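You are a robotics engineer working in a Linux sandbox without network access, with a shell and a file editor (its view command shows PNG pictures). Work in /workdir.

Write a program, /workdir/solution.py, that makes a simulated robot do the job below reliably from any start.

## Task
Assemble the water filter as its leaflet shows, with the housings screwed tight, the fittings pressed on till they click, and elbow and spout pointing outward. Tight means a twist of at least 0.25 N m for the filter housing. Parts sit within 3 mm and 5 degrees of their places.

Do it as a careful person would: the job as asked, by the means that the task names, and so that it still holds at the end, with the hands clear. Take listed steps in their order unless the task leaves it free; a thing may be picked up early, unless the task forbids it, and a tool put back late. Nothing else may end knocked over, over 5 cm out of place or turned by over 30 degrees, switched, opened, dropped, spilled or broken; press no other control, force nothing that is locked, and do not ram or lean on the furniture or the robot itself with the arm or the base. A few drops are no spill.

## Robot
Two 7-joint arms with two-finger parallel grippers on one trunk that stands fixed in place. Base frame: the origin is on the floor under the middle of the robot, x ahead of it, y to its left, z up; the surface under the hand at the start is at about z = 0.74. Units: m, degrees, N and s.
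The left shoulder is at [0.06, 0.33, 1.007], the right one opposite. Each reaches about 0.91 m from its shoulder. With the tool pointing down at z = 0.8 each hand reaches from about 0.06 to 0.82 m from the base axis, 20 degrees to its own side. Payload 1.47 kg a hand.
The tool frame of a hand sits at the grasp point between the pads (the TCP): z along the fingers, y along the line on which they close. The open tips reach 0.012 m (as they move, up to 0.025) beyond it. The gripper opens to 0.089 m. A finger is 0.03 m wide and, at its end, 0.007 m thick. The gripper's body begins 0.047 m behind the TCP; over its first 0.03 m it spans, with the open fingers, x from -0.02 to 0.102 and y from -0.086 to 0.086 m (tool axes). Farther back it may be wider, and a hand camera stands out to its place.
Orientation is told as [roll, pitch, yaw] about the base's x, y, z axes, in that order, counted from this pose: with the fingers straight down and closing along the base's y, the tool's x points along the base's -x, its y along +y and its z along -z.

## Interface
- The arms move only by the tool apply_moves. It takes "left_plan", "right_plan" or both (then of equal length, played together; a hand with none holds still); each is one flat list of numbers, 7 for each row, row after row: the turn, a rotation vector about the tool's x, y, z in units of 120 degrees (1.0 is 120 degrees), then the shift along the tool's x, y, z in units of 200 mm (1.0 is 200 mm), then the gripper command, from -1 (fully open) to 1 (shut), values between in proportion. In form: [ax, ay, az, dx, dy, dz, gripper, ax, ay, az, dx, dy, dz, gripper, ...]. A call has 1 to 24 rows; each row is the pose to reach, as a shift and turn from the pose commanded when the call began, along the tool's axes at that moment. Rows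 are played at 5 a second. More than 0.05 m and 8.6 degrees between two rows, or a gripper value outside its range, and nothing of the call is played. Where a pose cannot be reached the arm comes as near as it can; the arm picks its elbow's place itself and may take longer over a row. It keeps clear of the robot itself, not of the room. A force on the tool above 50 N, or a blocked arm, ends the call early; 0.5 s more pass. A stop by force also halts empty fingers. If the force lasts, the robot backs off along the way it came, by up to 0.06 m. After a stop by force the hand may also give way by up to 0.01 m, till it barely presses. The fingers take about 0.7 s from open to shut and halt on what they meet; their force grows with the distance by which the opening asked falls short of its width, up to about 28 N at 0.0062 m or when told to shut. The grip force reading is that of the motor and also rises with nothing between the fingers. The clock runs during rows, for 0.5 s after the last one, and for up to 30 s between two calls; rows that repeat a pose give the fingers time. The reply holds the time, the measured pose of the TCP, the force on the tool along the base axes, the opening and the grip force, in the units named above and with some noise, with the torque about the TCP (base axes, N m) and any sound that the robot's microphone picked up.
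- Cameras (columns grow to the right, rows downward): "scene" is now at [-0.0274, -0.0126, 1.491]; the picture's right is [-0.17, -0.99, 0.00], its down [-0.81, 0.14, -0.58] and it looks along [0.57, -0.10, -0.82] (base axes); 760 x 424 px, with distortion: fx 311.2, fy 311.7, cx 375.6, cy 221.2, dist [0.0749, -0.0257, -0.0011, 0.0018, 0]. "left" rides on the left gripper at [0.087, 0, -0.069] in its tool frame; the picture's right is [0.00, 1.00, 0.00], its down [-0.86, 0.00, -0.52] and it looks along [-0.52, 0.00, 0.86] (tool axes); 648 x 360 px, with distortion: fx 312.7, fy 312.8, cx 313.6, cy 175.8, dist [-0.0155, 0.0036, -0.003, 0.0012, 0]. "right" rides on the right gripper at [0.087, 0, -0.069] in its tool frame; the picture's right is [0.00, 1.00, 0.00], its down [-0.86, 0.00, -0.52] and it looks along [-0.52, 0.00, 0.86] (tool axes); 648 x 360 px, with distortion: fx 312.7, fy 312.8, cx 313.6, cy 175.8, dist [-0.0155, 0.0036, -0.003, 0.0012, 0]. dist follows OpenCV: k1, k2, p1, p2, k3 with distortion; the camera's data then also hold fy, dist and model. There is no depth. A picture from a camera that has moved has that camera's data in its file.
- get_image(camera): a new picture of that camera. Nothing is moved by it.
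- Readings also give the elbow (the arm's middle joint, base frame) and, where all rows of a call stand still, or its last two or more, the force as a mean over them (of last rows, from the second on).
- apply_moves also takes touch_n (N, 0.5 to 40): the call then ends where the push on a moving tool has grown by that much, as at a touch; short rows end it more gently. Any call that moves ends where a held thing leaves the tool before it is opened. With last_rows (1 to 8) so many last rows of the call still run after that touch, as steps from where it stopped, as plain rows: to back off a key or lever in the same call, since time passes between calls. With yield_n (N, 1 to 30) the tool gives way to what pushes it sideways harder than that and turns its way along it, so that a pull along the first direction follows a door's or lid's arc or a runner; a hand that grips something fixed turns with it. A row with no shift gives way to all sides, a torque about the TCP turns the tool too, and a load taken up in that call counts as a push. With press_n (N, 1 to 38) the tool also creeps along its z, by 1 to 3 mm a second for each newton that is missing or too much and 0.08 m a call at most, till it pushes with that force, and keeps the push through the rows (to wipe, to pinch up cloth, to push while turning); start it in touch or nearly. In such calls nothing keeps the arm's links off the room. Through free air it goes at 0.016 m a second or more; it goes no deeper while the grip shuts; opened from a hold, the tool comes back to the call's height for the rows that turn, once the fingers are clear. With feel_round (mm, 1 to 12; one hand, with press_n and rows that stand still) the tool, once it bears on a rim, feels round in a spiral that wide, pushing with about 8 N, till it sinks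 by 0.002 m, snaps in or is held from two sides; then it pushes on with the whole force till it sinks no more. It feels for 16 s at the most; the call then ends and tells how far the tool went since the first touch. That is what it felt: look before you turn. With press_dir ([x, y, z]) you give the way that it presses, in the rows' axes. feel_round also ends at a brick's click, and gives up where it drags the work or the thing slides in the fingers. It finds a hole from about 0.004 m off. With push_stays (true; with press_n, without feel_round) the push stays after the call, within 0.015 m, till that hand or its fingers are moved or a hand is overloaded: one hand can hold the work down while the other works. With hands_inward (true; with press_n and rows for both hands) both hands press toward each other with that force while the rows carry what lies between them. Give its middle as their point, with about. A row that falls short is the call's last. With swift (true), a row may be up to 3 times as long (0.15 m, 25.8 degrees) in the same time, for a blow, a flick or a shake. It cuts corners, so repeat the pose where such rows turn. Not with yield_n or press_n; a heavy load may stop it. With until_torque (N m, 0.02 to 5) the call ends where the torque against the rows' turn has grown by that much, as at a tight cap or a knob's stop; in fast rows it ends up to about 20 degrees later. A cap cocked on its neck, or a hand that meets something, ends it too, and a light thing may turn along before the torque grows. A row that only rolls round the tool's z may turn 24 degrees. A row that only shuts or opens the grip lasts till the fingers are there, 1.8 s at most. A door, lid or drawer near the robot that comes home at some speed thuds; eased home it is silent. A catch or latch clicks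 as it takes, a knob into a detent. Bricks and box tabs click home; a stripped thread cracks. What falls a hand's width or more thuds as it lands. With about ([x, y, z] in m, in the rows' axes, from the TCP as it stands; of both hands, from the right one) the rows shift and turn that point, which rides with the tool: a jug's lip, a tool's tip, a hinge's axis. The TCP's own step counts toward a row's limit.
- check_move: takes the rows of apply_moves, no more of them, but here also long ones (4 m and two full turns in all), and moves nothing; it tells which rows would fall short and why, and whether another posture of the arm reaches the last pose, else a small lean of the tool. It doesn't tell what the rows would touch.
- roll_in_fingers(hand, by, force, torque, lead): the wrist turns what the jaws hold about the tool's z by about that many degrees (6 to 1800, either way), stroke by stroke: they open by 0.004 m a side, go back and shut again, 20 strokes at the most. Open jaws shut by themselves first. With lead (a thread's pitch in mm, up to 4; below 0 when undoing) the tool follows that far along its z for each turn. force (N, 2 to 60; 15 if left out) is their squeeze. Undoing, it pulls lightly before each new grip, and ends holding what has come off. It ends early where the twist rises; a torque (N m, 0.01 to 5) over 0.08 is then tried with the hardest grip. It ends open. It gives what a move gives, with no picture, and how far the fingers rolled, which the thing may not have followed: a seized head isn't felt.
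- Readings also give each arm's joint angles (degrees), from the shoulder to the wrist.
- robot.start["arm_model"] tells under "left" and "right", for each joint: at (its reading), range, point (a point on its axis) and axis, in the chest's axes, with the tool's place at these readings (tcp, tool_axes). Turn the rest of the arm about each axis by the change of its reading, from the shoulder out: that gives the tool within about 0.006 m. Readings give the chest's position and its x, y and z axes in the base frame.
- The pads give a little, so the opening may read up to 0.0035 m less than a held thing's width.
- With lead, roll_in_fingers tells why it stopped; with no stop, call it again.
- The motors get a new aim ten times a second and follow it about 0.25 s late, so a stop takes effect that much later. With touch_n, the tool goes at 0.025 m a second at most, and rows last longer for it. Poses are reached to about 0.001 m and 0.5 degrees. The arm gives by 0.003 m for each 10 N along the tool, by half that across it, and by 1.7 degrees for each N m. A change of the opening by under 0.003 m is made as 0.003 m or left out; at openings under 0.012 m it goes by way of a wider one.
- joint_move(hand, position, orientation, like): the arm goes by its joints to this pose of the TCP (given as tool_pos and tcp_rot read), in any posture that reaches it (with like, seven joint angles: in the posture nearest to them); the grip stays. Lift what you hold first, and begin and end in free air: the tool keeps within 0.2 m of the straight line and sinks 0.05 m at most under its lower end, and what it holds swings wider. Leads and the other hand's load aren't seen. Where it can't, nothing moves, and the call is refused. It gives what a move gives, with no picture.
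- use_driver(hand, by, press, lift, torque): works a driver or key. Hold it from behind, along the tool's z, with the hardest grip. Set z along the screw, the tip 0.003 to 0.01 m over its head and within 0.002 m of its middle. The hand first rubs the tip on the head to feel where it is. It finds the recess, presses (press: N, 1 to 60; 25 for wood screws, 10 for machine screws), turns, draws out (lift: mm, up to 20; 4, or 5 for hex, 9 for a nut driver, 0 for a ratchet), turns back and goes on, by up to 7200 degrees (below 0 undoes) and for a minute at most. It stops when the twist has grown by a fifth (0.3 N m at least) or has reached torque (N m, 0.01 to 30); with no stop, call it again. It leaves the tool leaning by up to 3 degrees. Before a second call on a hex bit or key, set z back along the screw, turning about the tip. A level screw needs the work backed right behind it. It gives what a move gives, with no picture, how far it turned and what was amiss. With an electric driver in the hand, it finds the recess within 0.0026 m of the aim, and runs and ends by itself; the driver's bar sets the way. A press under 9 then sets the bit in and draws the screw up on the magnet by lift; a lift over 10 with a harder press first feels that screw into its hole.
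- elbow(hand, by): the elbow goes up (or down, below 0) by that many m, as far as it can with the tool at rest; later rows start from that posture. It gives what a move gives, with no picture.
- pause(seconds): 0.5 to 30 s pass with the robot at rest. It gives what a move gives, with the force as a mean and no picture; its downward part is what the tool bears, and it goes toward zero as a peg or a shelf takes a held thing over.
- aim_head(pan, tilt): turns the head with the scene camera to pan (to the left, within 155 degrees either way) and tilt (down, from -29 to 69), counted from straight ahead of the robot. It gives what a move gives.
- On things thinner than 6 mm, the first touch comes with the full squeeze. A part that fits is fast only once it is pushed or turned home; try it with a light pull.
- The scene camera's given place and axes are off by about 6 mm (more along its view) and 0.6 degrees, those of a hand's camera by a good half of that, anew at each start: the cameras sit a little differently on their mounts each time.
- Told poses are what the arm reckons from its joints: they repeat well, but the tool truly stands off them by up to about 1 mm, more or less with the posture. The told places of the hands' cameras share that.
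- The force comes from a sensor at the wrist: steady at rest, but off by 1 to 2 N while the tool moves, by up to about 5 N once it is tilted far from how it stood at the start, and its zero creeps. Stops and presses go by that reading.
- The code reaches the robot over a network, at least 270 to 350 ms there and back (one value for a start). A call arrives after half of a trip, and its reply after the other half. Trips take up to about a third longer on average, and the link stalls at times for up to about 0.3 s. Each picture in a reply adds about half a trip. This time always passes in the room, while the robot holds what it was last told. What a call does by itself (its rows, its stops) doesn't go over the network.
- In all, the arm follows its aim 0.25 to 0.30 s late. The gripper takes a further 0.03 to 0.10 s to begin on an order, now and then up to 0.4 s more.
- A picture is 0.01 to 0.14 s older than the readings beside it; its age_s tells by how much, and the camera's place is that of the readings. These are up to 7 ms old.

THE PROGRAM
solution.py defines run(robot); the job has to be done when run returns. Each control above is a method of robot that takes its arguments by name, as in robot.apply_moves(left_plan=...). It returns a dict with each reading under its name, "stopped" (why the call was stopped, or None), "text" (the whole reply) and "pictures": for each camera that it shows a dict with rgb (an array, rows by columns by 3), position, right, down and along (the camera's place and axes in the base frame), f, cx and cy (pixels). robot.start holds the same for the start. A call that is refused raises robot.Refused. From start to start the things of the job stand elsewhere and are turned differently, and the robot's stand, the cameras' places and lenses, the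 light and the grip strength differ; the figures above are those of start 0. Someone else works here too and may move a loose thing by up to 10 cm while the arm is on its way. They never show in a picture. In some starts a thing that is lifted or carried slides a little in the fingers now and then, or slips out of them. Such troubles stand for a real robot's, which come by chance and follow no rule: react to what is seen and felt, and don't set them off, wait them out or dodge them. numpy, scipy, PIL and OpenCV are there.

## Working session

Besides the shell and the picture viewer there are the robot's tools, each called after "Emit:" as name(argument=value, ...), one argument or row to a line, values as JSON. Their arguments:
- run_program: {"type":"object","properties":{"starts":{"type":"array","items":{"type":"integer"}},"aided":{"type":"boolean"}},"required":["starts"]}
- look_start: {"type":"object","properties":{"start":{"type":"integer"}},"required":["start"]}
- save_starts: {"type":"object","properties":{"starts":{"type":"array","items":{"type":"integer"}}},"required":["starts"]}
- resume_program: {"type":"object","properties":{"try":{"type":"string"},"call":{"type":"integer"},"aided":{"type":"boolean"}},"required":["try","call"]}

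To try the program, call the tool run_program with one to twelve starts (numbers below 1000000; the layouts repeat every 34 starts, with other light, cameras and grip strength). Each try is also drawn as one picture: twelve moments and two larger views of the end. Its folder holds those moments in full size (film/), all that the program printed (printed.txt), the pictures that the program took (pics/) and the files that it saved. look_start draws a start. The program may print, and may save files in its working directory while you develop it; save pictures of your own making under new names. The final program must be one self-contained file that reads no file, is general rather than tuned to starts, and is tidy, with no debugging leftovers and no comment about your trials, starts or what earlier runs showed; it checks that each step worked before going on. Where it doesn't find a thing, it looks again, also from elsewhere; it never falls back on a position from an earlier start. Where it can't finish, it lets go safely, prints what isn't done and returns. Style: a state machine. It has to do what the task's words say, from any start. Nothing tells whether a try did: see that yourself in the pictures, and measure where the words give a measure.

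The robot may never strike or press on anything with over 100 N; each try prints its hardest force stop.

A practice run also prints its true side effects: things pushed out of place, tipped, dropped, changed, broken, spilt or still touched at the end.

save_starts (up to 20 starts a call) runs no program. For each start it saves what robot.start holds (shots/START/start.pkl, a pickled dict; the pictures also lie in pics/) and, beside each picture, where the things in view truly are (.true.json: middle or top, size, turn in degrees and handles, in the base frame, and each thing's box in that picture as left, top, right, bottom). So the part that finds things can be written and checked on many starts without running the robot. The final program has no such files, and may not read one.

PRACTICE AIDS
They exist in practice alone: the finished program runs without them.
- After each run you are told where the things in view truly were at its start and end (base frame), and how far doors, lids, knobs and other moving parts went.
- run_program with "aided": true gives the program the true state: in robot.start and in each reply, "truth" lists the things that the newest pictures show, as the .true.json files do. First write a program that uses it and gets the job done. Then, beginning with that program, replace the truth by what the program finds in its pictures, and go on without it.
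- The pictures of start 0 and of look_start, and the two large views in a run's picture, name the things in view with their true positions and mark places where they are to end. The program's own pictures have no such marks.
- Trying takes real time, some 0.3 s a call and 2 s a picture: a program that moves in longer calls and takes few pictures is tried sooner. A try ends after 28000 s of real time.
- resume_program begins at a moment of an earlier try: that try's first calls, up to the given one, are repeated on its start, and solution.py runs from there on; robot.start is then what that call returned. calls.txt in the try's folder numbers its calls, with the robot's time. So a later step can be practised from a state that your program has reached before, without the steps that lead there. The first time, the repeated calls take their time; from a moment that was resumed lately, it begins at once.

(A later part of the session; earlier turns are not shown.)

```bash
cd /workdir && sed -n 1,/'^def search_place'/p src/50_sight.py; sed -n '/^class View/,$p' src/40_camera.py | head -90
```

```text
# --------------------------------------------------------------------------------------------
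# Finding things: a search over coloured regions, then a fit to the edges
# --------------------------------------------------------------------------------------------

PAINTS = ["elsewhere", "wood", "teal", "paper", "chrome", "glass", "white", "black", "grey", "orange", "red", "green", "blue"]
REST_TILTS = {"ring": (0,), "plug": (0, 42, 126, 180), "gauge": (0, 66, 90, 180), "knob": (0, 90, 180), "spout": (90,)}
SIDED = ("elbow", "spout", *FURNISHINGS)
FACING = ("leaflet", "ring board", "spout board")
CARTRIDGES = ("sediment", "carbon", "resin")
TWO_ENDED = ("ring", *CARTRIDGES)
TWO_FACED = {"base": 2, "plug": 0, "housing": 0}  # easily mistaken for themselves, turned about this axis


def nudged(poses, steps, pivots):
    """Poses shifted and turned about pivots by steps of (x, y, z, rotation vector)."""
    return frame(origin=pivots + steps[..., :3]) @ spin(steps[..., 3:]) @ frame(origin=-pivots) @ poses


def find_table(views):
    """The near right and far left corners of the wooden top."""
    xs, ys = np.arange(100, 1400, 5), np.arange(-1100, 1000, 5)
    floor, votes = grid(xs, ys, [TABLE]), 0
    for view in views:
        pixels = view.project(floor)
        wood = np.maximum(view.likeness["wood"], view.likeness["teal"] - 0.05) > np.maximum(view.likeliest - 0.1, 1)
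        seen = view.shows(pixels) & ~view.fingers.hides(view.eye, floor) & (norm(floor - view.eye) < 1000)
        votes = votes + seen * np.where(view.look_up(wood, pixels), 1, -0.7)
    wood = ndimage.binary_opening(votes.reshape(len(xs), len(ys)) > 0.9, iterations=2)
    corners = []
    for places, counts, size in zip((xs, ys), (wood.sum(1), wood.sum(0)), TABLE_SIZE):
        edge = np.convolve(np.minimum(counts, 30) - 8, np.ones(size // 5), "valid")
        corners.append(places[np.argmax(edge)] + np.array([0.0, size]))
    return np.transpose(corners)


def drawing(view, body, grow=0):
    """A body as the view would show it, in numbers of PAINTS."""
    def layer(solid):
        return max(solid.half) < 100, -norm(point_of(body.pose, solid.pose[:3, 3]) - view.eye)

    drawn = np.zeros(view.rgb.shape[:2], np.uint8)
    for solid in sorted(body.solids, key=layer):
        view.paint(drawn, moved(body.pose, hull(solid)), PAINTS.index(solid.colour), grow * (solid.colour != "teal"))
        if body.kind == "ring":
            view.paint(drawn, moved(body.pose @ solid.pose, circle(24) * (solid.bore - 1.5 * grow)), 0)
    return drawn


class Evidence:
    """How strongly the pixels of a view speak for each colour, beyond what known things explain."""

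    def __init__(self, view, table, bodies):
        self.view, self.maps = view, {}
        self.expected = np.zeros(view.rgb.shape[:2], np.uint8)
        view.paint(self.expected, grid(np.linspace(*table[:, 0], 30), np.linspace(*table[:, 1], 30), [TABLE]), 1)
        for body in sorted(bodies, key=lambda body: (body.kind not in FURNISHINGS, -norm(body.centre - view.eye))):
            drawn = drawing(view, body, 2)
            np.copyto(self.expected, drawn, where=drawn > 0)
        self.cover = self.expected > PAINTS.index("teal")
        self.blind = drawing(view, view.fingers, 3) > 0

    def likeness(self, colour):
        known = self.view.likeness
        if colour == "glass":
            return np.max([known["glass on teal"], known["glass on wood"], known["blue"]], 0).astype(np.float32)
        return known["white" if colour == "paper" else colour].astype(np.float32)

    def background(self):
        """The log-likelihood of each pixel if it shows what is expected there."""
        if "background" not in self.maps:
            anything = self.view.likeliest
            loose = {"elsewhere": 0.3, "paper": 1.5, "chrome": 0, "glass": 0}
            layers = [anything - loose[name] if name in loose else self.likeness(name) for name in PAINTS]
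            for name in ("paper", "white"):
                layers[PAINTS.index(name)] = np.maximum(self.likeness("white"), anything - 1.5)
            self.maps["background"] = np.take_along_axis(np.array(layers), self.expected[None], 0)[0]
        return self.maps["background"]

    def of(self, colour):
        """A map from -1 (this colour is not here) to 1 (it is here, and nothing known explains it)."""
        if colour not in self.maps:
            if colour == "chrome":
                odds = np.where((self.expected == 0) | self.cover, 0, np.clip(3 - self.background(), -0.4, 2))
            else:
                odds = self.likeness(colour) - np.maximum(self.background(), self.view.likeliest - 2.5)
            odds = np.clip(odds / 2.5, np.where(self.cover, -0.2, -0.5 if colour == "paper" else -1), 1)
            odds = cv2.GaussianBlur(np.where(self.blind, 0, odds).astype(np.float32), (0, 0), 0.8)
            odds[[0, -1]], odds[:, [0, -1]] = 0, 0
            self.maps[colour] = odds
        return self.maps[colour]


def probes(body, count):
    """Points spread over the outside of a body, by colour."""
    spread = {}
    for solid in (solid for solid in body.solids if solid.half[0] * max(solid.half) > 25):
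        points = skin(solid, body.reach / 14)
        spread.setdefault(solid.colour, []).append(points[body.gap(moved(body.pose, points)) > -0.05])
    spread = {colour: np.vstack(points) for colour, points in spread.items()}
    total = sum(np.sqrt(len(points)) for points in spread.values())
    return {colour: points[np.random.default_rng(0).permutation(len(points))[:int(count * np.sqrt(len(points)) / total)]]
            for colour, points in spread.items()}


def region_score(points, poses, evidence):
    """For each pose, the mean evidence under the probe points, summed over the views."""
    score = np.zeros(len(poses))
    for colour, local in points.items():
        placed = moved(poses, local).astype(np.float32)
        for item in evidence:
            score += item.view.look_up(item.of(colour), item.view.project(placed)).sum(1)
    return score / sum(map(len, points.values()))


def coloured_places(body, evidence, table, count):
    """Clouds of points in space at which the views agree on a body's main colour, best first."""
    step, colour = 5.0, body.solids[0].colour
    corner = np.r_[table[0] - 30, TABLE + 3]
    size = np.int32(np.r_[np.minimum(table[1], (1050, 800)) + 30 - corner[:2], 165] / step)
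    votes, seen = np.zeros((2, *size[::-1]), np.float32)
    for item in evidence:
        lens = item.view.camera.matrix @ inverse(item.view.pose)[:3]
        weight = np.float32(~item.blind * np.where(item.cover, 0.35, 1))
        layers = np.dstack([item.of(colour) * weight, weight])
        for level in range(size[2]):
            plane = lens @ np.transpose([(step, 0, 0, 0), (0, step, 0, 0), (*(corner + level * step * Z), 1)])
            warped = cv2.warpPerspective(layers, plane, size[:2], flags=cv2.INTER_LINEAR | cv2.WARP_INVERSE_MAP)
            warped[np.add.outer(plane[2, 1] * np.arange(size[1]), plane[2, 0] * np.arange(size[0])) + plane[2, 2] < 30] = 0
            votes[level] += warped[..., 0]
            seen[level] += warped[..., 1]
    agreement = (votes / (seen + 1.5)).T
    blur = np.sort(body.solids[0].half)[1] / 2.5 / step
    density, places = ndimage.gaussian_filter(np.maximum(agreement, 0) ** 2, blur, mode="constant"), []
    cells = np.argwhere(agreement > 0.1)
    while len(places) < count and len(cells):
        distance = norm(cells - cells[np.argmax(density[tuple(cells.T)])]) * step
        cloud = cells[distance < 0.8 * body.reach]
        cloud = cloud[agreement[tuple(cloud.T)] > 0.6 * agreement[tuple(cloud.T)].max()]
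        places.append(corner + step * cloud)
        cells = cells[distance > max(body.reach * 0.9, 30)]
    return places


def guesses(body, spots, rng, count, known):
    """Random poses of a body that put its first solid on one of the spots.  If the body is only
    free to lie flat, they are poses in which it can rest on the ground there."""
    rotation = turn(Z, rng.uniform(-1, 1, count) * (35 if body.kind in FACING else 180))
    if body.kind in FURNISHINGS:
        return frame(rotation[:, :3, :3], rng.choice(spots, count))
    askew = rng.random((2, count)) < 0.5 * body.freedom[2]
    lean = np.where(askew[0], np.degrees(np.arccos(rng.uniform(-1, 1, count))), rng.choice(REST_TILTS.get(body.kind, (0, 90, 90)), count))
    roll = np.where(askew[1], rng.uniform(0, 360, count), rng.choice((-90, 90), count))
    rotation = (rotation @ turn(Y, lean) @ turn(Z, roll))[:, :3, :3]
    anchors = rng.choice(skin(body.solids[0], body.reach / 10), count)
    poses = frame(rotation, rng.choice(spots, count) - np.einsum("nij,nj->ni", rotation, anchors))
    if body.freedom[2]:
        return poses
    lowest = moved(poses, np.vstack([hull(solid) for solid in body.solids]))[..., 2].min(1)
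    return raised(poses, ground_under(point_of(poses, body.middle), known) - lowest)


def distinct(body, poses, scores, count, apart):
    """The best of some poses that differ from each other in place or bearing."""
    marks = moved(poses, body.middle + body.reach * np.array([Z, -Z, X if body.kind in SIDED else 0 * X]))
    chosen, left = [], np.argsort(-scores)
    while len(left) and len(chosen) < count:
        chosen.append(left[0])
        left = left[norm(marks[left] - marks[left[0]]).max(1) > apart]
    return poses[chosen], scores[chosen]


def climb(body, poses, evidence, rng, points=90, start=0.25, end=0.012, tries=24):
    """Lets each pose wander toward better agreement with the coloured regions."""
    points = probes(body, points)
    scale = body.freedom * np.repeat([body.reach, 57], 3)
    for size in np.geomspace(start, end, 14):
        steps = rng.normal(size=(len(poses), tries, 6)) * scale * size * (rng.random((len(poses), tries, 6)) < 0.6)
        steps[:, 0] = 0
        variants = nudged(poses[:, None], steps, point_of(poses, body.middle)[:, None])
        lowest = moved(variants, np.vstack(list(points.values())))[..., 2].min(-1) - TABLE
        scores = region_score(points, variants.reshape(-1, 4, 4), evidence).reshape(lowest.shape)
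        scores -= 0.1 * np.maximum(-1 - lowest, 0) + 0.005 * np.maximum(lowest - 16, 0)
        if body.kind in FACING:
            scores -= np.abs(heading(variants)) > 35
        poses, scores = variants[np.arange(len(poses)), scores.argmax(1)], scores.max(1)
    return poses, scores


def outline_in_view(body, view, others):
    """The points of a body's outline that a view shows, their pixels and directions in the picture,
    and the zoom: close up, where a pixel is finer than the shapes are known, several count as one."""
    eye, grain = point_of(inverse(body.pose), view.eye), norm(body.centre - view.eye) / view.camera.matrix[0, 0]
    zoom = max(1, 0.65 / grain)
    pieces = [outline(solid, eye, 4 * grain * zoom) for solid in body.solids]
    local, ways = (np.vstack(part) for part in zip(*pieces))
    points = moved(body.pose, local)
    pixels = view.project(points)
    along = view.project(moved(body.pose, local + ways)) - pixels
    keep = view.shows(pixels, 4) & (norm(along) > 0.1) & (points[:, 2] > TABLE - 1)
    sight = unit(body.centre - view.eye)
    nearby = [other for other in others if norm(np.cross(sight, other.centre - view.eye)) < other.reach + 1.3 * body.reach]
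    for other in (body, view.fingers, *nearby):
        keep[keep] = ~other.hides(view.eye, points[keep])
    return local[keep], pixels[keep], unit(along[keep]), zoom


def edge_profiles(body, view, others, span):
    """The visible outline points of a body, their pixels and normals in the picture, and the
    strength of the edges found along these normals, in steps of half a pixel."""
    local, pixels, along, zoom = outline_in_view(body, view, others)
    if len(local) == 0:
        return None
    normals = along[:, ::-1] * (1, -1)
    line = pixels[:, None] + normals[:, None] * zoom * np.arange(-span - 1, span + 1.1, 0.5)[:, None]
    tones = sum(cv2.remap(view.smooth, (line + aside * along[:, None]).astype(np.float32), None, cv2.INTER_LINEAR,
                          borderMode=cv2.BORDER_REPLICATE) for aside in (-1.2, 0, 1.2)) / 3
    return local, pixels, normals / zoom, norm(tones[:, 3:-1] - tones[:, 1:-3])


def nearest_edges(strength, expected):
    """The offset of the edge next to the expected one in each profile, and the trust it deserves."""
    rows, offsets = np.arange(len(strength)), (np.arange(strength.shape[1]) - strength.shape[1] // 2) / 2
    peaks = (strength[:, 1:-1] >= strength[:, :-2]) & (strength[:, 1:-1] > strength[:, 2:])
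    column = np.argmax(peaks * strength[:, 1:-1] * np.exp(-((offsets[1:-1] - expected[:, None]) / 1.6) ** 2), 1) + 1
    before, top, after = (strength[rows, column + i] for i in (-1, 0, 1))
    between = np.clip(0.25 * (after - before) / np.maximum(2 * top - before - after, 1e-6), -0.5, 0.5)
    return offsets[column] + between, peaks[rows, column - 1] * top ** 2 / (top ** 2 + 0.35 ** 2)


def fit_edges(body, views, others, spread, spans, pivot=None, weight=150):
    """Moves a body, by about `spread` along and about the axes of a pivot frame, until its outline
    lies on the edges in the views.  Returns the share of the outline that found an edge."""
    pivot = frame(origin=body.centre) if pivot is None else pivot
    start, axes, rng = body.pose, pivot[:3, :3], np.random.default_rng(0)
    values, support = np.zeros(6), 0.0

    def pose_at(values):
        return nudged(start, ((values * spread).reshape(values.shape[:-1] + (2, 3)) @ axes.T).reshape(values.shape), pivot[:3, 3])

    for span in spans:
        strengths, slopes = [], []
        for view in views:
            found = edge_profiles(body, view, others, span)
            if found:
                local, pixels, normals, strength = found
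                shifted = view.project(moved(pose_at(values + 0.01 * np.eye(6)), local))
                slopes.append(np.sum((shifted - pixels) * normals, -1).T / 0.01)
                strengths.append(strength)
        if sum(map(len, strengths)) < 12:
            return 0.0
        strength, slope, step = np.vstack(strengths), np.vstack(slopes), np.zeros(6)
        if span > 3:
            some = rng.permutation(len(slope))[:700]
            merit = np.pad(strength / (strength + 0.5), ((0, 0), (1, 1)), constant_values=0.2)
            for size in np.geomspace(1, 0.04, 10):
                variants = step + size * rng.normal(size=(300, 6)) * (np.arange(300) > 0)[:, None]
                columns = np.clip(np.rint(2 * (variants @ slope[some].T + span)) + 1, 0, merit.shape[1] - 1).astype(int)
                step = variants[np.argmax(merit[some, columns].mean(1) - 0.002 * np.sum((values + variants) ** 2, 1))]
        target, trust = nearest_edges(strength, slope @ step)
        step += robust_step(slope, target - slope @ step, trust * min(1, weight / len(slope)), values + step)
        values = values + step
        body.pose, support = pose_at(values), np.mean(trust * (np.abs(slope @ step - target) < 0.9))
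    return support


def colour_match(body, evidence):
    """How well the colours inside a body's outline suit it: the mean evidence, and its sum over
    the views with the area counted in squares of the body's reach."""
    total, area = 0.0, 1e-3
    for item in evidence:
        drawn = drawing(item.view, body)
        scale = (item.view.camera.matrix[0, 0] * body.reach / norm(body.centre - item.view.eye)) ** 2
        for colour in {solid.colour for solid in body.solids}:
            total += item.of(colour)[drawn == PAINTS.index(colour)].sum() / scale
        area += np.count_nonzero(drawn[~item.blind]) / scale
    return total / area, total


def ground_under(points, bodies):
    """The height of the table, the boards or the base under each point."""
    sky = points.mean(0) + 1e6 * Z
    tops = [sky[2] - ray_entry(solid, body.pose, sky, unit(points - sky))
            for body in bodies if body.kind in FURNISHINGS[1:] for solid in body.solids]
    return np.max([np.full(len(points), TABLE), *tops], 0)


def stood_up(body, end, others):
    """The body exactly on end, with its axis up or down, or None if nothing is there to carry it."""
    pose = turned_about(body.pose, swing(body.pose[:3, 2], end * Z), point_of(body.pose, body.solids[0].pose[:3, 3]))
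    points = moved(pose, body.skin)
    rises = np.round(ground_under(points, others) - points[:, 2], 1)
    rises, votes = np.unique(rises[(np.abs(rises) < 16) & body.faces(-end)], return_counts=True)
    return body.at(raised(pose, rises[np.argmax(votes)]), FLAT) if len(rises) else None


def turned_over(body, axis=0):
    """A body's pose after half a turn about one of its axes through its middle."""
    return turned_about(body.pose, turn(body.pose[:3, axis], 180), body.centre)


def socket_vote(knob, view, others):
    """The knob's ends differ only in the dark socket.  Over 0 if the end that a view shows is as
    the knob's pose has it, under 0 if it is the other one."""
    eye = point_of(inverse(knob.pose), view.eye) - knob.middle
    end = np.sign(eye[2])
    points = moved(knob.pose, knob.middle + 12.5 * end * Z + np.vstack([2 * circle(8), 9 * circle(16)]))
    pixels = view.project(points)
    if not view.shows(pixels).all() or any(other.hides(view.eye, points).any() for other in (view.fingers, *others)):
        return 0.0
    blue = view.look_up(view.rgb[..., 2], pixels)
    darkness = np.clip(blue[:8].min() / (np.median(blue[8:]) + 1) - 0.7, -0.2, 0.2)
    return end * darkness * max(abs(unit(eye)[2]) - 0.25, 0) * (400 / norm(eye)) ** 2


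Sighting = namedtuple("Sighting", "merit match support body")


def sighting(body, evidence, others, spans=(5, 3, 2)):
    """Fits a body to the edges and tells how well it then agrees with the views."""
    spread = (6, 6, 6, 2, 2, 2) if body.kind in FURNISHINGS else np.repeat([3, np.clip(200 / body.reach, 4, 10)], 3)
    support = fit_edges(body, [item.view for item in evidence], others, body.freedom * spread, spans)
    if body.kind == "knob" and sum(socket_vote(body, item.view, others) for item in evidence) < -0.01:
        body.pose = turned_over(body)
    match, total = colour_match(body, evidence)
    sunk = max(0, TABLE - 1.5 - body.bottom) if body.kind not in FURNISHINGS else 0
    merit = (total / max(len(evidence), 1) + 0.3) * support ** 1.5 * (1 if body.freedom[2] else 1.15) / (1 + 0.15 * sunk)
    return Sighting(merit, match, support, body)


def best_sighting(shape, poses, evidence, others):
    """The best fit that starts from one of these poses, from the same turned over, or on end."""
    def best(bodies, count=1, spans=(5, 3, 2)):
        return sorted((sighting(body, evidence, others, spans) for body in bodies if body), key=lambda one: -one.merit)[:count]

    kind = shape.kind
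    found = best([shape.at(pose) for pose in poses], 3, (10, 5, 3) if kind in FURNISHINGS else (5, 3))
    first = found[0].body
    again = [one.body for one in found]
    if kind in TWO_FACED:
        again.append(shape.at(turned_over(first, TWO_FACED[kind])))
    if kind not in FURNISHINGS:
        again += [stood_up(first, end, others) for end in (1, -1) if end > 0 or kind not in TWO_ENDED]
    return best(again)[0]


def clearness(view, body, others):
    """How well a view shows the place of a body: 1 for a free view from 400 mm."""
    marks = body.centre + 0.5 * body.reach * np.array([X, -X, Y, -Y, Z])
    framed = view.shows(view.project(marks)) & ~view.fingers.hides(view.eye, marks)
    hidden = np.any([other.hides(view.eye, marks) for other in others] or [False], 0)
    return np.mean(framed * np.where(hidden, 0.3, 1)) * (400 / max(norm(body.centre - view.eye), 330)) ** 2


def coverage(body, views, others):
    return sum(clearness(view, body, others) for view in views)


def best_views(evidence, body, others, count=5):
    worth = np.array([clearness(item.view, body, others) for item in evidence])
    return [evidence[number] for number in np.argsort(-worth)[:count] if worth[number] > 0.1]


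def search_furnishing(body, evidence, table, known):
    """The likeliest sighting of one of the large things."""
    rng = np.random.default_rng(0)
    poses = guesses(body, grid(np.arange(table[0, 0], 1050, 10), np.arange(*table[:, 1], 10), [TABLE]), rng, 5000, known)
    poses, _ = distinct(body, poses, region_score(probes(body, 40), poses, evidence), 40, 0.5 * body.reach)
    poses, _ = distinct(body, *climb(body, poses, evidence, rng), 6, 0.5 * body.reach)
    return best_sighting(body, climb(body, poses, evidence, rng, 900, 0.08, 0.005, 12)[0], evidence, known)


def search_place(kind, spots, evidence, known, former):
class View:
    """One picture, free of distortion, with the place from which it was taken."""

    def __init__(self, camera, picture, opening):
        self.camera, self.opening = camera, opening
        self.rgb = cv2.remap(picture["rgb"], *camera.maps, cv2.INTER_CUBIC, borderMode=cv2.BORDER_REPLICATE)
        axes = np.transpose([picture["right"], picture["down"], picture["along"]])
        self.tool = frame(Rotation.from_matrix(axes).as_matrix(), 1000 * np.array(picture["position"])) @ inverse(CAMERA_IN_TOOL)
        self.fingers, self.nudge = finger_body(self.tool, opening), np.eye(4)
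        self.smooth = cv2.GaussianBlur(np.sqrt(self.rgb.astype(np.float32) + 8), (0, 0), 0.6)
        self.likeness, self.likeliest = {}, None

    def tints(self):
        red, green, blue = np.moveaxis(2 * np.log(self.smooth), -1, 0)
        return np.dstack([red - green, blue - green, green])

    def weigh_colours(self):
        """Works out the log-likelihood of each colour at each pixel.  The exposure differs from
        picture to picture, so it is taken from the wood or the boards in view.  A board may look
        bluer than it is, and then so does what stands on it."""
        def offsets(name, width):
            found = tints[::3, ::3].reshape(-1, 3) - COLOURS[name][0]
            return found[(norm(found[:, :2]) < width) & (np.abs(found[:, 2]) < 0.6)]

        tints = self.tints() - self.camera.wood
        tints -= np.median(np.vstack([offsets("wood", 0.08), offsets("teal", 0.08)[::4], np.zeros((100, 3))]), 0).astype(np.float32)
        cast = BLUISH * max(0, np.median(np.r_[offsets("teal", 0.13) @ BLUISH, np.zeros(500)]))
        for name, (mean, spread) in COLOURS.items():
            distance = np.sum(((tints - np.float32(mean + cast * (name in BOARD_LIKE))) / np.float32(spread)) ** 2, -1)
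            self.likeness[name] = (-5.5 * np.log1p(distance / 8) - np.sum(np.log(spread))).astype(np.float16)
        self.likeliest = np.max([np.float32(likeness) for likeness in self.likeness.values()], 0)

    @property
    def pose(self):
        return self.tool @ self.nudge @ self.camera.mount

    @property
    def eye(self):
        return self.pose[:3, 3]

    def project(self, points):
        pose = self.pose
        seen = (points - pose[:3, 3]) @ (pose[:3, :3] @ self.camera.matrix.T)
        return np.where(seen[..., 2:] > 10, seen[..., :2] / np.maximum(seen[..., 2:], 10), -1e4)

    def shows(self, pixels, border=2):
        return ((pixels > border) & (pixels < np.array([self.camera.width, self.camera.height]) - 1 - border)).all(-1)

    def look_up(self, picture, pixels):
        """A map's values at the nearest pixels; those outside the picture get its border's."""
        column = np.clip(pixels[..., 0] + 0.5, 0, self.camera.width - 1).astype(int)
        return picture[np.clip(pixels[..., 1] + 0.5, 0, self.camera.height - 1).astype(int), column]

    def paint(self, picture, points, value, grow=0):
        """Fills the convex outline of some points."""
        depth = (points - self.eye) @ self.pose[:3, 2]
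        if (depth > 20).sum() > 2:
            hull = cv2.convexHull(np.clip(self.project(points[depth > 20]), -9000, 9000).astype(np.float32))
            cv2.fillConvexPoly(picture, np.int32(hull * 16), value, shift=4)
            if grow:
                cv2.polylines(picture, [np.int32(hull * 16)], True, value, 2 * grow, shift=4)

    def bearings(self, pixels):
        return np.c_[pixels, np.ones(len(pixels))] @ inverse(self.camera.matrix).T


def crossing(eye_a, ray_a, eye_b, ray_b):
    """Where pairs of rays meet, and the angle in radians by which they miss each other."""
    ray_a, ray_b, between = unit(ray_a), unit(ray_b), eye_b - eye_a
    normal = np.cross(ray_a, ray_b)
    size = norm(normal) + 1e-9
    far_a, far_b = (np.sum(np.cross(between, ray) * normal, -1) / size ** 2 for ray in (ray_b, ray_a))
    points = (eye_a + ray_a * far_a[:, None] + eye_b + ray_b * far_b[:, None]) / 2
    return points, np.sum(between * normal, -1) / size / np.hypot(far_a, far_b)


def feature_pairs(views):
    """Features found in two views: the views' numbers and the two bearings."""
    sift, matcher, features, pairs = cv2.SIFT_create(1500, contrastThreshold=0.015), cv2.BFMatcher(), [], []
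    for view in views:
        spots, looks = sift.detectAndCompute(cv2.cvtColor(view.rgb, cv2.COLOR_RGB2GRAY), None)
        features.append((view.bearings(np.reshape([spot.pt for spot in spots], (-1, 2)) - 0.25), looks))
    for (i, (ways_a, looks_a)), (j, (ways_b, looks_b)) in itertools.combinations(enumerate(features), 2):
        if min(len(ways_a), len(ways_b)) > 2 and norm(views[i].eye - views[j].eye) > 40:
            pairs += [(i, j, *ways_a[best.queryIdx], *ways_b[best.trainIdx])
                      for best, second in matcher.knnMatch(looks_a, looks_b, 2) if best.distance < 0.75 * second.distance]
    return np.reshape(pairs, (-1, 8))


def place_mount(camera, views):
```

```bash
cd /workdir; cp -r src dev/src_v10; ls -la src; wc -l src/*; cat dev/build.sh; ls runs | tail -20
```

```text
total 168
drwxr-xr-x 2 agent agent  4096 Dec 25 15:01 .
drwxr-xr-x 9 agent agent  4096 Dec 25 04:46 ..
-rw-r--r-- 1 agent agent   626 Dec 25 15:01 00_head.py
-rw-r--r-- 1 agent agent  3428 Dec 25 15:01 10_geometry.py
-rw-r--r-- 1 agent agent  9790 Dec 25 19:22 20_shapes.py
-rw-r--r-- 1 agent agent  8334 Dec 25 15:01 30_kinematics.py
-rw-r--r-- 1 agent agent 10382 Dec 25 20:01 40_camera.py
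-rw-r--r-- 1 agent agent 22299 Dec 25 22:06 50_sight.py
-rw-r--r-- 1 agent agent 12486 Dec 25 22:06 55_scene.py
-rw-r--r-- 1 agent agent  6767 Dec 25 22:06 60_grasps.py
-rw-r--r-- 1 agent agent 20021 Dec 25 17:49 65_planner.py
-rw-r--r-- 1 agent agent 12286 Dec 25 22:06 68_tasks.py
-rw-r--r-- 1 agent agent  5223 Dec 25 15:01 70_arm.py
-rw-r--r-- 1 agent agent 27938 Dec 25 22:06 80_job.py
    18 src/00_head.py
   115 src/10_geometry.py
   191 src/20_shapes.py
   154 src/30_kinematics.py
   184 src/40_camera.py
   401 src/50_sight.py
   226 src/55_scene.py
   124 src/60_grasps.py
   315 src/65_planner.py
   218 src/68_tasks.py
   113 src/70_arm.py
   583 src/80_job.py
  2642 total
#!/bin/bash
# build.sh [final | extra files...]
cd /workdir
if [ "$1" = final ]; then cat src/[0-9]*.py > solution.py; else cat src/[0-9]*.py dev/wrap.py "$@" > solution.py; fi
python -c "compile(open('solution.py').read(),'solution.py','exec')" && wc -l solution.py
034_start241
036_start237
037_start206
038_start250
038_start251
038_start252
038_start253
038_start254
038_start255
038_start256
038_start257
038_start258
039_start259
039_start260
039_start261
039_start262
039_start263
039_start264
039_start265
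039_start266
```

```bash
cd /workdir; cat src/00_head.py src/55_scene.py src/68_tasks.py
```

```text
"""Assembles the water filter shown on the leaflet.

The program is a state machine (see `Job`).  It builds a model of the table from the hand
cameras, plans every pick and placement against that model, and checks each step by touch,
sound or sight before it goes on.  Lengths are in millimetres and angles in degrees; they are
converted only where the robot is called.
"""
import copy
import functools
import heapq
import itertools
from collections import Counter, defaultdict, namedtuple
from dataclasses import dataclass

import cv2
import numpy as np
from scipy import ndimage
from scipy.spatial.transform import Rotation


# --------------------------------------------------------------------------------------------
# The model of the table
# --------------------------------------------------------------------------------------------

# What there is, in the order in which it is best looked for, and the edge support that proves it.
STOCK = {"base": (1, 0.37), "leaflet": (1, 0.33), "spout board": (1, 0.33), "ring board": (1, 0.33),
         "ring": (3, 0.6), "plug": (3, 0.56), "resin": (1, 0.6), "sediment": (1, 0.62), "carbon": (1, 0.58),
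         "spout": (1, 0.3), "housing": (3, 0.34), "knob": (1, 0.64), "gauge": (1, 0.66), "elbow": (1, 0.6)}
WEAKLY = 0.72  # the share of that support which will do for a thing that is expected
SOUGHT_AS = {"leaflet": SHAPES["leaflet"][:1], "ring board": SHAPES["spout board"]}


class Scene:
    """Where everything is.  `mounted` holds the parts on the base with their poses on it, and
    `held` the part in a hand.  `hints` are places where missing things may be, `last_seen` their
    former poses and `faint` their best weak sightings.  A missing base stays an obstacle as a `ghost`."""

    def __init__(self, table):
        self.table, self.bodies, self.mounted, self.held = table, [], {}, None
        self.hints, self.ghosts, self.last_seen, self.faint = {}, [], {}, defaultdict(list)

    def all_of(self, kind):
        return [body for body in self.bodies if body.kind == kind]

    def loose(self):
        return [body for body in self.without(*self.mounted) if body.kind not in FURNISHINGS]

    def without(self, *bodies):
        """What stands on the table, but for some bodies."""
        gone = (self.held, *bodies, *(() if self.all_of("base") else self.mounted))
        return [body for body in self.bodies if body not in gone]

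    def obstacles(self):
        return [*self.without(), *self.ghosts]

    def missing(self):
        return [kind for kind, (count, _) in STOCK.items() if len(self.all_of(kind)) < count]

    @property
    def base(self):
        return self.all_of("base")[0]

    def assembly(self, pose, *but):
        """The base at some pose with the parts on it, as one body."""
        return Body("base", pose, SHAPES["base"] + [solid._replace(pose=seat @ solid.pose) for body, seat in self.mounted.items()
                                                    for solid in body.solids if body not in but])

    def move_base(self, pose):
        self.base.pose = shift(*pose[:2, 3], TABLE) @ turn(Z, heading(pose))
        for body, seat in self.mounted.items():
            body.pose = self.base.pose @ seat

    def mount(self, body, seat):
        self.mounted[body], body.pose, body.freedom = seat, self.base.pose @ seat, FLAT

    def unmount(self, body):
        self.mounted.pop(body, None)
        body.freedom = FREE

    def lose(self, body):
        """Takes a thing that is not where it was thought to be out of the model."""
        if body.kind == "base":
            self.ghosts = [self.assembly(body.pose)]
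        for board in self.all_of("spout board") if body.kind == "spout" else []:
            self.lose(board)
        self.bodies.remove(body)
        self.mounted.pop(body, None)
        self.hints[body.kind] = [body.centre, *self.hints.get(body.kind, [])]
        self.last_seen[body.kind] = body.pose

    def evidence(self, views, *unknown):
        return [Evidence(view, self.table, self.without(*unknown)) for view in views]

    def is_drawing(self, body):
        """What seems to be in or under the leaning leaflet is one of its drawings."""
        return any(leaflet.hides(body.centre + 500 * Z, body.centre[None] - 10 * Z)[0] for leaflet in self.all_of("leaflet"))

    def could_rest(self, body):
        """Whether a thing has room where it is sighted, and something to rest on."""
        points = moved(body.pose, body.skin)
        gaps = [other.gap(points) for other in self.without() if other.kind != "leaflet"]
        return all(np.mean(gap < -4) < 0.15 for gap in gaps) and -8 < body.bottom - TABLE and np.min([points[:, 2] - TABLE, *gaps]) < 10

    def spout_stands(self):
        """Where the spout may stand upright: on its stud, if it was last seen there, or in its holder."""
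        studs, former = [base.pose @ ONTO_STUD.seat for base in self.all_of("base")], self.last_seen.get("spout", np.eye(4))
        return [*(stud for stud in studs if norm((stud - former)[:2, 3]) < 15),
                *(board.pose @ SPOUT_HOLDER for board in self.all_of("spout board"))]

    def sightings(self, kind, views):
        """Sightings of a thing of this kind that is not in the model yet, likeliest first."""
        evidence, known = self.evidence(views), self.without()
        if kind in FURNISHINGS:
            shape = self.assembly(np.eye(4)) if kind == "base" else Body(kind, np.eye(4), SOUGHT_AS.get(kind))
            yield search_furnishing(shape, evidence, self.table, known)
            return
        for foot in self.spout_stands() if kind == "spout" else []:
            yield search_upright(foot, evidence, known)
        for spots in coloured_places(Body(kind, np.eye(4)), evidence, self.table, 5):
            yield search_place(kind, spots, evidence, known, self.last_seen.get(kind))

    def add(self, body):
        if "board" in body.kind:
            body = Body("ring board" if body.centre[1] > np.mean(self.table[:, 1]) else "spout board", body.pose)
        elif body.kind in FURNISHINGS:
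            body = Body(body.kind, body.pose)
        if body.kind == "ring" and tilt(body.pose) > 90:
            body.pose = turned_over(body)
        self.bodies.append(body)
        self.faint[body.kind] = []
        if body.kind == "base":
            self.ghosts = []
            self.move_base(body.pose)

    def find(self, kind, views):
        """Adds one more thing of a kind, if the views show it.  Otherwise notes the best hints."""
        doubtful, needed = [], STOCK[kind][1]
        least_match = 0 if kind == "elbow" else 0.2  # its grey hardly differs from the boards
        for found in self.sightings(kind, views):
            drawn = kind not in FURNISHINGS and self.is_drawing(found.body)
            seen = 6 if kind in FURNISHINGS else min(6, coverage(found.body, views, self.without()))
            likely = found.support > WEAKLY * needed and found.match > least_match and seen > 1.5
            if likely and not drawn and self.could_rest(found.body):
                if found.support > needed:
                    self.add(found.body)
                    return True
                self.faint[kind].append(found._replace(merit=found.merit * seen))
            doubtful.append((found.match * found.support * (0.3 if drawn else 1), found.body.centre))
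        self.hints[kind] = [centre for worth, centre in sorted(doubtful, key=lambda one: -one[0]) if worth > 0.08]
        return False

    def settle(self, kind):
        """Takes the best weak sighting of a missing thing for true, if there is one."""
        best = max(self.faint[kind], key=lambda one: one.merit, default=None)
        if best:
            self.add(best.body)
        return best is not None

    def take_stock(self, views):
        """Looks for what is missing; each find explains some pixels and so helps the next."""
        tried = {}
        while todo := [kind for kind in self.missing() if tried.get(kind) != len(self.bodies)]:
            kind = min(todo, key=lambda kind: kind in tried and kind not in FURNISHINGS or tried.get(kind, 0) / 100)
            if not self.find(kind, views):
                tried[kind] = len(self.bodies)

    def confirm(self, body, view, freedom, mishaps=()):
        """Fits a part to a close view: tightly and loosely from its pose, and from what some mishaps
        would make of that.  False if the view does not show it near its place."""
        def fit(change, share, spans, bonus=0.0):
            one = sighting(body.at(body.pose @ change, share * freedom), evidence, others, spans)
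            return one._replace(merit=one.support + 0.25 * one.match + bonus)

        evidence, others, still = self.evidence([view], body), self.without(body), np.eye(4)
        found = max(fit(still, 0.3, (5, 3, 2), 0.04), fit(still, 1, (9, 4, 2)),
                    *(fit(change, 1, (5, 3, 2)) for change in mishaps), key=lambda one: one.merit)
        there = found.support > WEAKLY * STOCK[body.kind][1] and found.match > -0.15
        if there:
            body.pose = found.body.pose
        return there

    def vanished(self, view):
        """The loose parts whose places a view shows well, but empty."""
        return [body for body in self.loose() if clearness(view, body, self.without(body)) > 1.3 and body.kind != "spout"
                and colour_match(body, self.evidence([view], body))[0] < -0.3]

    def sight_base(self, view, seat, *but):
        """Fits the base to a close view of a seat.  Returns the base's pose as the view shows it,
        which shares the camera's errors with all else in that view, or None if it is not there."""
        whole = self.assembly(self.base.pose, *but)
        others = [*self.without(self.base, *self.mounted), *but]
        if len(outline_in_view(whole, view, others)[0]) < 40:
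            return whole.pose
        before = (whole.pose @ seat)[:3, 3]
        if fit_edges(whole, [view], others, (3, 3, 1, 0.25, 0.25, 1), (9, 4, 2), frame(origin=before)) < 0.36:
            return None
        seen = (whole.pose @ seat)[:3, 3]
        ray = unit(seen - view.eye)
        level = seen + ray * (before[2] - seen[2]) * ray[2] / max(ray[2] ** 2, 0.15)
        self.move_base(frame(origin=level) @ turn(Z, heading(whole.pose)) @ frame(origin=-seat[:3, 3]))
        return whole.pose

    def sight_held(self, view, tool, in_hand):
        """Fits the held part to a view from its hand.  Returns its pose in the hand, or None, and
        whether it has slid from where it was thought to be."""
        kind, grip = self.held.kind, tool @ shift(z=tip_depth(view.opening) - 8)
        shape, proof = Body(kind, tool @ in_hand, CLOSE_UPS.get(kind)), 0.24 if kind in CLOSE_UPS else 0.36
        loose = 3.0 * np.abs(in_hand[:3, 2]) * (kind == "elbow") + 2.0 * X * (kind == "ring")

        def fit(swung, spread, spans):
            variant = shape.at(grip @ turn(Y, swung) @ inverse(grip) @ shape.pose)
            return fit_edges(variant, [view], [], spread + np.r_[0, 0, 0, loose], spans, grip, 12), inverse(tool) @ variant.pose

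        if len(outline_in_view(shape, view, [])[0]) < 20:
            return in_hand, False
        firm = fit(0, (1.5, 0.7, 1.2, 0.7, 1.5, 0.7), (5, 3, 2))
        slid = fit(0, (6, 0.8, 6, 1.5, 8, 1.5), (16, 6, 3))
        if max(firm[0], slid[0]) < 1.4 * proof:
            slid = max(slid, *(fit(swung, (6, 0.8, 6, 1.5, 8, 1.5), (16, 6, 3)) for swung in (-60, -40, -20, 20, 40, 60)),
                       key=lambda one: one[0])
        has_slid = slid[0] > firm[0] + 0.06
        support, pose = slid if has_slid else firm
        return pose if support > proof else None, has_slid

    def free_places(self, body, stance):
        """Poses of a part in a stance on level ground all over the work's part of the table, by
        spot and heading, and the room around the part in each."""
        corner = np.array([self.table[0, 0], self.table[:, 1].mean() - 600])
        cells = grid(corner[0] + np.arange(0, 550, 5), corner[1] + np.arange(0, 1200, 5), [TABLE])
        ground = ground_under(cells, self.obstacles()).reshape(110, 240)
        taken = (ground > TABLE + 10) | (np.abs(cells[:, 1] - self.table[:, 1].mean()) > np.ptp(self.table[:, 1]) / 2 - 20).reshape(110, 240)
        taken[[0, -1]], taken[:, [0, -1]] = True, True

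        def cell_of(points):
            return tuple(np.moveaxis(np.clip(np.rint((points[..., :2] - corner) / 5), 0, (109, 239)).astype(int), -1, 0))

        for other in self.without(body):
            points = moved(other.pose, other.skin)
            taken[cell_of(points[points[:, 2] > TABLE + (10 if other.kind in FURNISHINGS else 0)])] = True
        spots = cells.reshape(110, 240, 3)[8:-8:4, 8:-8:4].reshape(-1, 3)
        footprint = moved(stance, body.skin[::len(body.skin) // 40 | 1]) * 1.15
        under = cell_of(spots[:, None, None] + footprint)
        room = np.where(np.ptp(ground[under], axis=-1) < 0.5, 5 * ndimage.distance_transform_edt(~taken)[under].min(-1), 0)
        return raised(frame(origin=spots[:, None]) @ stance, ground[under].max(-1) - TABLE), room


# --------------------------------------------------------------------------------------------
# Choosing which arm moves which part, and where to
# --------------------------------------------------------------------------------------------

@dataclass
class Task:
    """A part to be moved: to the seat of a step or, with no step, to a free spot."""
    arm: "Arm"
    body: Body
    step: Step
    plan: Plan

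    def __post_init__(self):
        self.mounts = self.step in STEPS
        self.slack = self.step.slack if self.step else rest_slack(self.body.kind)
        self.stops = self.step.stops if self.step else (LIFT + self.slack,)
        self.goal = raised(self.plan.place.tool, -self.slack) @ inverse(self.plan.grasp.tool)


def span(arm, *points):
    """How far out an arm has to reach for the farthest of some points."""
    return np.max([norm((point - arm.chain.shoulder)[..., :2]) for point in points], 0)


class Foreman:
    """Finds the next task for a step.  `barred` holds tool poses at which a grasp went wrong, and
    `spoiled` counts the slants of grasp with which a part then did not go into its seat."""

    def __init__(self, scene, arms):
        self.scene, self.arms, self.barred = scene, arms, []
        self.spoiled, self.detours, self.tampings, self.shoves = Counter(), Counter(), Counter(), Counter()

    def seat(self, step):
        return self.scene.base.pose @ step.seat

    def nearest_arm(self, point):
        return min(self.arms, key=lambda arm: span(arm, point))

    def handicaps(self, body, poses, arm, step):
        """How much harder than from the best of some resting poses it is for an arm to take a part
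        from each, on to the seat of a step if there is one."""
        planner = Planner(self.scene, arm)
        effort = np.minimum(planner.rate_rests(body, poses, planner.rate_slants(body, self.seat_goals(step)) if step else {}), 30)
        return np.sqrt(1 + effort - effort.min(initial=30)) - 1

    def seat_goals(self, step):
        poses, costs = raised(self.seat(step), step.slack) @ seat_spins(step), 0.0
        if step is ONTO_STUD:
            costs = self.handicaps(self.scene.all_of("spout")[0], poses, self.nearest_arm(poses[0, :3, 3]), STEPS[-1])
        return Goals(poses, costs, step.stops[0] - step.slack, True)

    def spot_goals(self, body, stance, arm, step):
        """Poses of a part in a stance at free spots where an arm can set it down, and from which it
        can best be taken again, on to the seat of a step if there is one."""
        placer = self.nearest_arm(self.seat(step)[:3, 3]) if step else arm
        poses, room = self.scene.free_places(body, stance)
        cost = np.where(room > 25, (np.maximum(80 - room, 0) / 25) ** 2, np.inf)
        cost += (np.maximum(self.scene.table[0, 0] + 110 - poses[..., 0, 3], 0) / 40) ** 2
        cost[(norm(poses[..., :2, 3] - body.centre[:2]) < 100) & (step is None)] = np.inf
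        for one in (arm, placer):
            cost += (np.maximum(np.abs(span(one, poses[..., :3, 3]) - 490) - 90, 0) / 60) ** 2
        goals = []
        for column, costs in zip(poses.swapaxes(0, 1), cost.T):
            for _ in range(5):
                if np.isfinite(costs.min()):
                    goals.append(column[costs.argmin()])
                    costs[norm(column[:, :3, 3] - goals[-1][:3, 3]) < 80] = np.inf
        goals = np.reshape(goals, (-1, 4, 4))
        return Goals(raised(goals, rest_slack(body.kind)), self.handicaps(body, goals, placer, step), LIFT, False)

    def is_covered(self, body):
        """Whether lifting a part would push another one."""
        points = moved(raised(body.pose, np.array([0, 6, 15, 30])), body.skin)
        gaps = [other.gap(points).min(1) for other in self.scene.loose() if other is not body]
        return any(gap[1:].min() < min(-2.5, gap[0] - 1) for gap in gaps)

    def blockers(self, step):
        """The loose parts that lie in the way into the seat of a step."""
        points = moved(raised(self.seat(step), np.arange(0, step.stops[0], 7)), SKINS[step.kind])
        return [other for other in self.scene.loose() if other.gap(points).min() < 0.5]

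    def direct(self, step, bodies, limit=np.inf):
        """The easiest way to take one of some parts straight to the seat of a step."""
        seat, goals, best = self.seat(step)[:3, 3], self.seat_goals(step), None
        for body, arm in sorted(itertools.product(bodies, self.arms), key=lambda pair: span(pair[1], pair[0].centre, seat)):
            if span(arm, body.centre, seat) > 900 or best and limit < 4:
                break
            plan = Planner(self.scene, arm).best_plan(body, goals, self.barred, self.spoiled, limit)
            if plan:
                best, limit = Task(arm, body, step, plan), plan.cost - 0.3
        return best

    def set_aside(self, body, step):
        """Ways to set a part down: a fallen spout on its stud, or any part at a free spot in each of its stances."""
        if step and step.kind == "spout" and tilt(body.pose) > 10 and (task := self.direct(ONTO_STUD, [body])):
            yield task
        for stance in stances(body):
            for arm in sorted(self.arms, key=lambda arm: span(arm, body.centre)):
                plan = span(arm, body.centre) < 950 and Planner(self.scene, arm).best_plan(
                    body, self.spot_goals(body, stance, arm, step), self.barred, Counter(), np.inf)
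                if plan:
                    yield Task(arm, body, None, plan)
                    break

    def detour(self, step, bodies, limit):
        """A way to set a part down so that it is then easier to take to its seat.  With no limit
        to the cost, a way that only brings it into a handier pose will do."""
        handier = None
        for body in bodies:
            for task in self.set_aside(body, step):
                before, body.pose = body.pose, task.goal
                onward = self.direct(step, [body], limit - 3 - task.plan.cost / 4)
                body.pose = before
                if onward:
                    return task
                if limit == np.inf and self.detours[body] < 2 and not handier:
                    handier = task
        return handier

    def clearing(self, bodies):
        """A way to move the first of some parts that can be moved out of the way."""
        for body in bodies:
            if self.detours[body] < 3 and not self.is_covered(body):
                for task in self.set_aside(body, None):
                    return task
        return None

    def making_room(self, step, even_spout):
        """A way to move aside a loose part that lies near the seat of a step or near a part for it."""
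        def distance(other):
            places = [body.centre for body in self.scene.loose() if body.kind == step.kind and body is not other]
            return other.gap(np.array([self.seat(step)[:3, 3], *places])).min()

        near = [other for other in self.scene.loose() if (even_spout or other.kind != "spout") and distance(other) < 130]
        return self.counted(step, self.clearing(sorted(near, key=distance))) if self.detours[step] < 8 else None

    def fetching(self, step):
        """A way to bring out a part, ahead of a step, that would be hard to get at behind the housings."""
        near = [body for body in self.scene.loose() if body.kind != "spout" and self.scene.base.gap(body.centre) < 130]
        self.scene.ghosts = [Body("housing", self.seat(later)) for later in STEPS if later.kind == "housing"]
        hard = [body for body in near if not self.detours[body] and all(task.plan.cost > 11 for task in self.set_aside(body, None))]
        self.scene.ghosts = []
        return self.counted(step, self.clearing(hard)) if self.detours[step] < 3 else None

    def failures_at(self, body):
        """For each grasp that went wrong, whether it was near a part."""
        return [norm(tool[:3, 3] - body.centre) < body.reach + 35 for tool in self.barred]

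    def forget_failures_at(self, body):
        self.barred = [tool for tool, near in zip(self.barred, self.failures_at(body)) if not near]

    def shoving(self, step, failures):
        """A way to push a part aside that is for a step or in its way, if its grasp has failed so often."""
        blockers = self.blockers(step)
        for body in [*blockers, *(body for body in self.scene.loose() if body.kind == step.kind and body not in blockers)]:
            for arm in sorted(self.arms, key=lambda arm: span(arm, body.centre)):
                if sum(self.failures_at(body)) >= failures and self.shoves[body.kind] < 6 and span(arm, body.centre) < 1000:
                    plan = Planner(self.scene, arm).best_shove(body, self.shoves.total())
                    if np.isfinite(plan.cost):
                        self.shoves[body.kind] += 1
                        return Task(arm, body, None, plan)
        return None

    def counted(self, step, detour):
        if detour:
            self.detours.update([step, detour.body])
        return detour

    def task_for(self, step):
        """The task that takes a part to the seat of a step, or else one that helps toward it."""
        blockers = self.blockers(step)
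        bodies = [body for body in blockers or self.scene.loose() if body.kind == step.kind]
        if len(blockers) > min(1, len(bodies)):
            return self.counted(step, self.clearing(blockers))
        free = sorted((body for body in bodies if not self.is_covered(body)), key=lambda body: self.scene.base.gap(body.centre))
        strays = [body for body in free if self.scene.base.gap(body.centre) < body.reach]
        task = strays and self.direct(step, strays) or self.direct(step, free)
        if task and (task.plan.cost < 8 or self.detours[step]) or self.detours[step] > 7:
            return task
        return self.counted(step, self.detour(step, free, task.plan.cost if task else np.inf)) or task

    def task_with(self, arm, step, grasp, tries):
        """What to do with the held part after some tries: take it to the seat of a step, or set it
        down in a stance or, at last, just as it hangs."""
        def choices():
            seat = [(step, self.seat_goals(step))] if step and not self.blockers(step) else []
            yield from seat if tries < 2 else []
            yield from [(ONTO_STUD, self.seat_goals(ONTO_STUD))] if seat and tries < 4 and body.kind == "spout" else []
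            for stance in stances(body):
                yield None, self.spot_goals(body, stance, arm, step)
            yield from seat if tries < 5 else []
            yield None, self.spot_goals(body, lowered(body, turn(Z, np.arange(0, 360, 30)) @ arm.pose @ inverse(grasp.tool)), arm, None)

        body, planner = self.scene.held, Planner(self.scene, arm)
        for chosen, goals in choices():
            place = planner.best_place(body, grasp, goals, arm.joints)
            if np.isfinite(place.cost):
                return Task(arm, body, chosen, Plan(place.cost, grasp, None, place))
        return None

    def tamping(self, step):
        """A way to push down a ring that is caught on its collar, with a finger on either side."""
        seat, best = self.seat(step)[:3, 3], None
        for ring in self.blockers(step) if step.kind == "ring" and self.tampings[step] < 6 else []:
            if ring.kind == "ring" and norm((ring.centre - seat)[:2]) < 8:
                downhill = 30 * ring.pose[:3, 2] + ring.centre - seat
                for arm, lean, aside in itertools.product(self.arms, (0, 12, -12, 24, -24), (0, 20, -20, 40, -40)):
                    tool = turn(Y, lean) @ TOOL_DOWN @ shift(x=13 * np.sign(lean), z=-tip_depth(TAMP_OPENING))
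                    grasp = Grasp(tool, TAMP_OPENING, TAMP_OPENING, 0)
                    poses = frame(origin=seat + 6.5 * Z) @ turn(Z, azimuth_of(downhill) + aside + np.array([90, 270]))
                    place = Planner(self.scene, arm).best_place(ring, grasp, Goals(poses, 0.0, LIFT, False), arm.joints)
                    cost = place.cost + abs(aside) / 20 + abs(lean) / 12
                    if cost < (best.plan.cost if best else np.inf):
                        best = Task(arm, ring, step, Plan(cost, grasp, None, place))
        self.tampings[step] += best is not None
        return best
```

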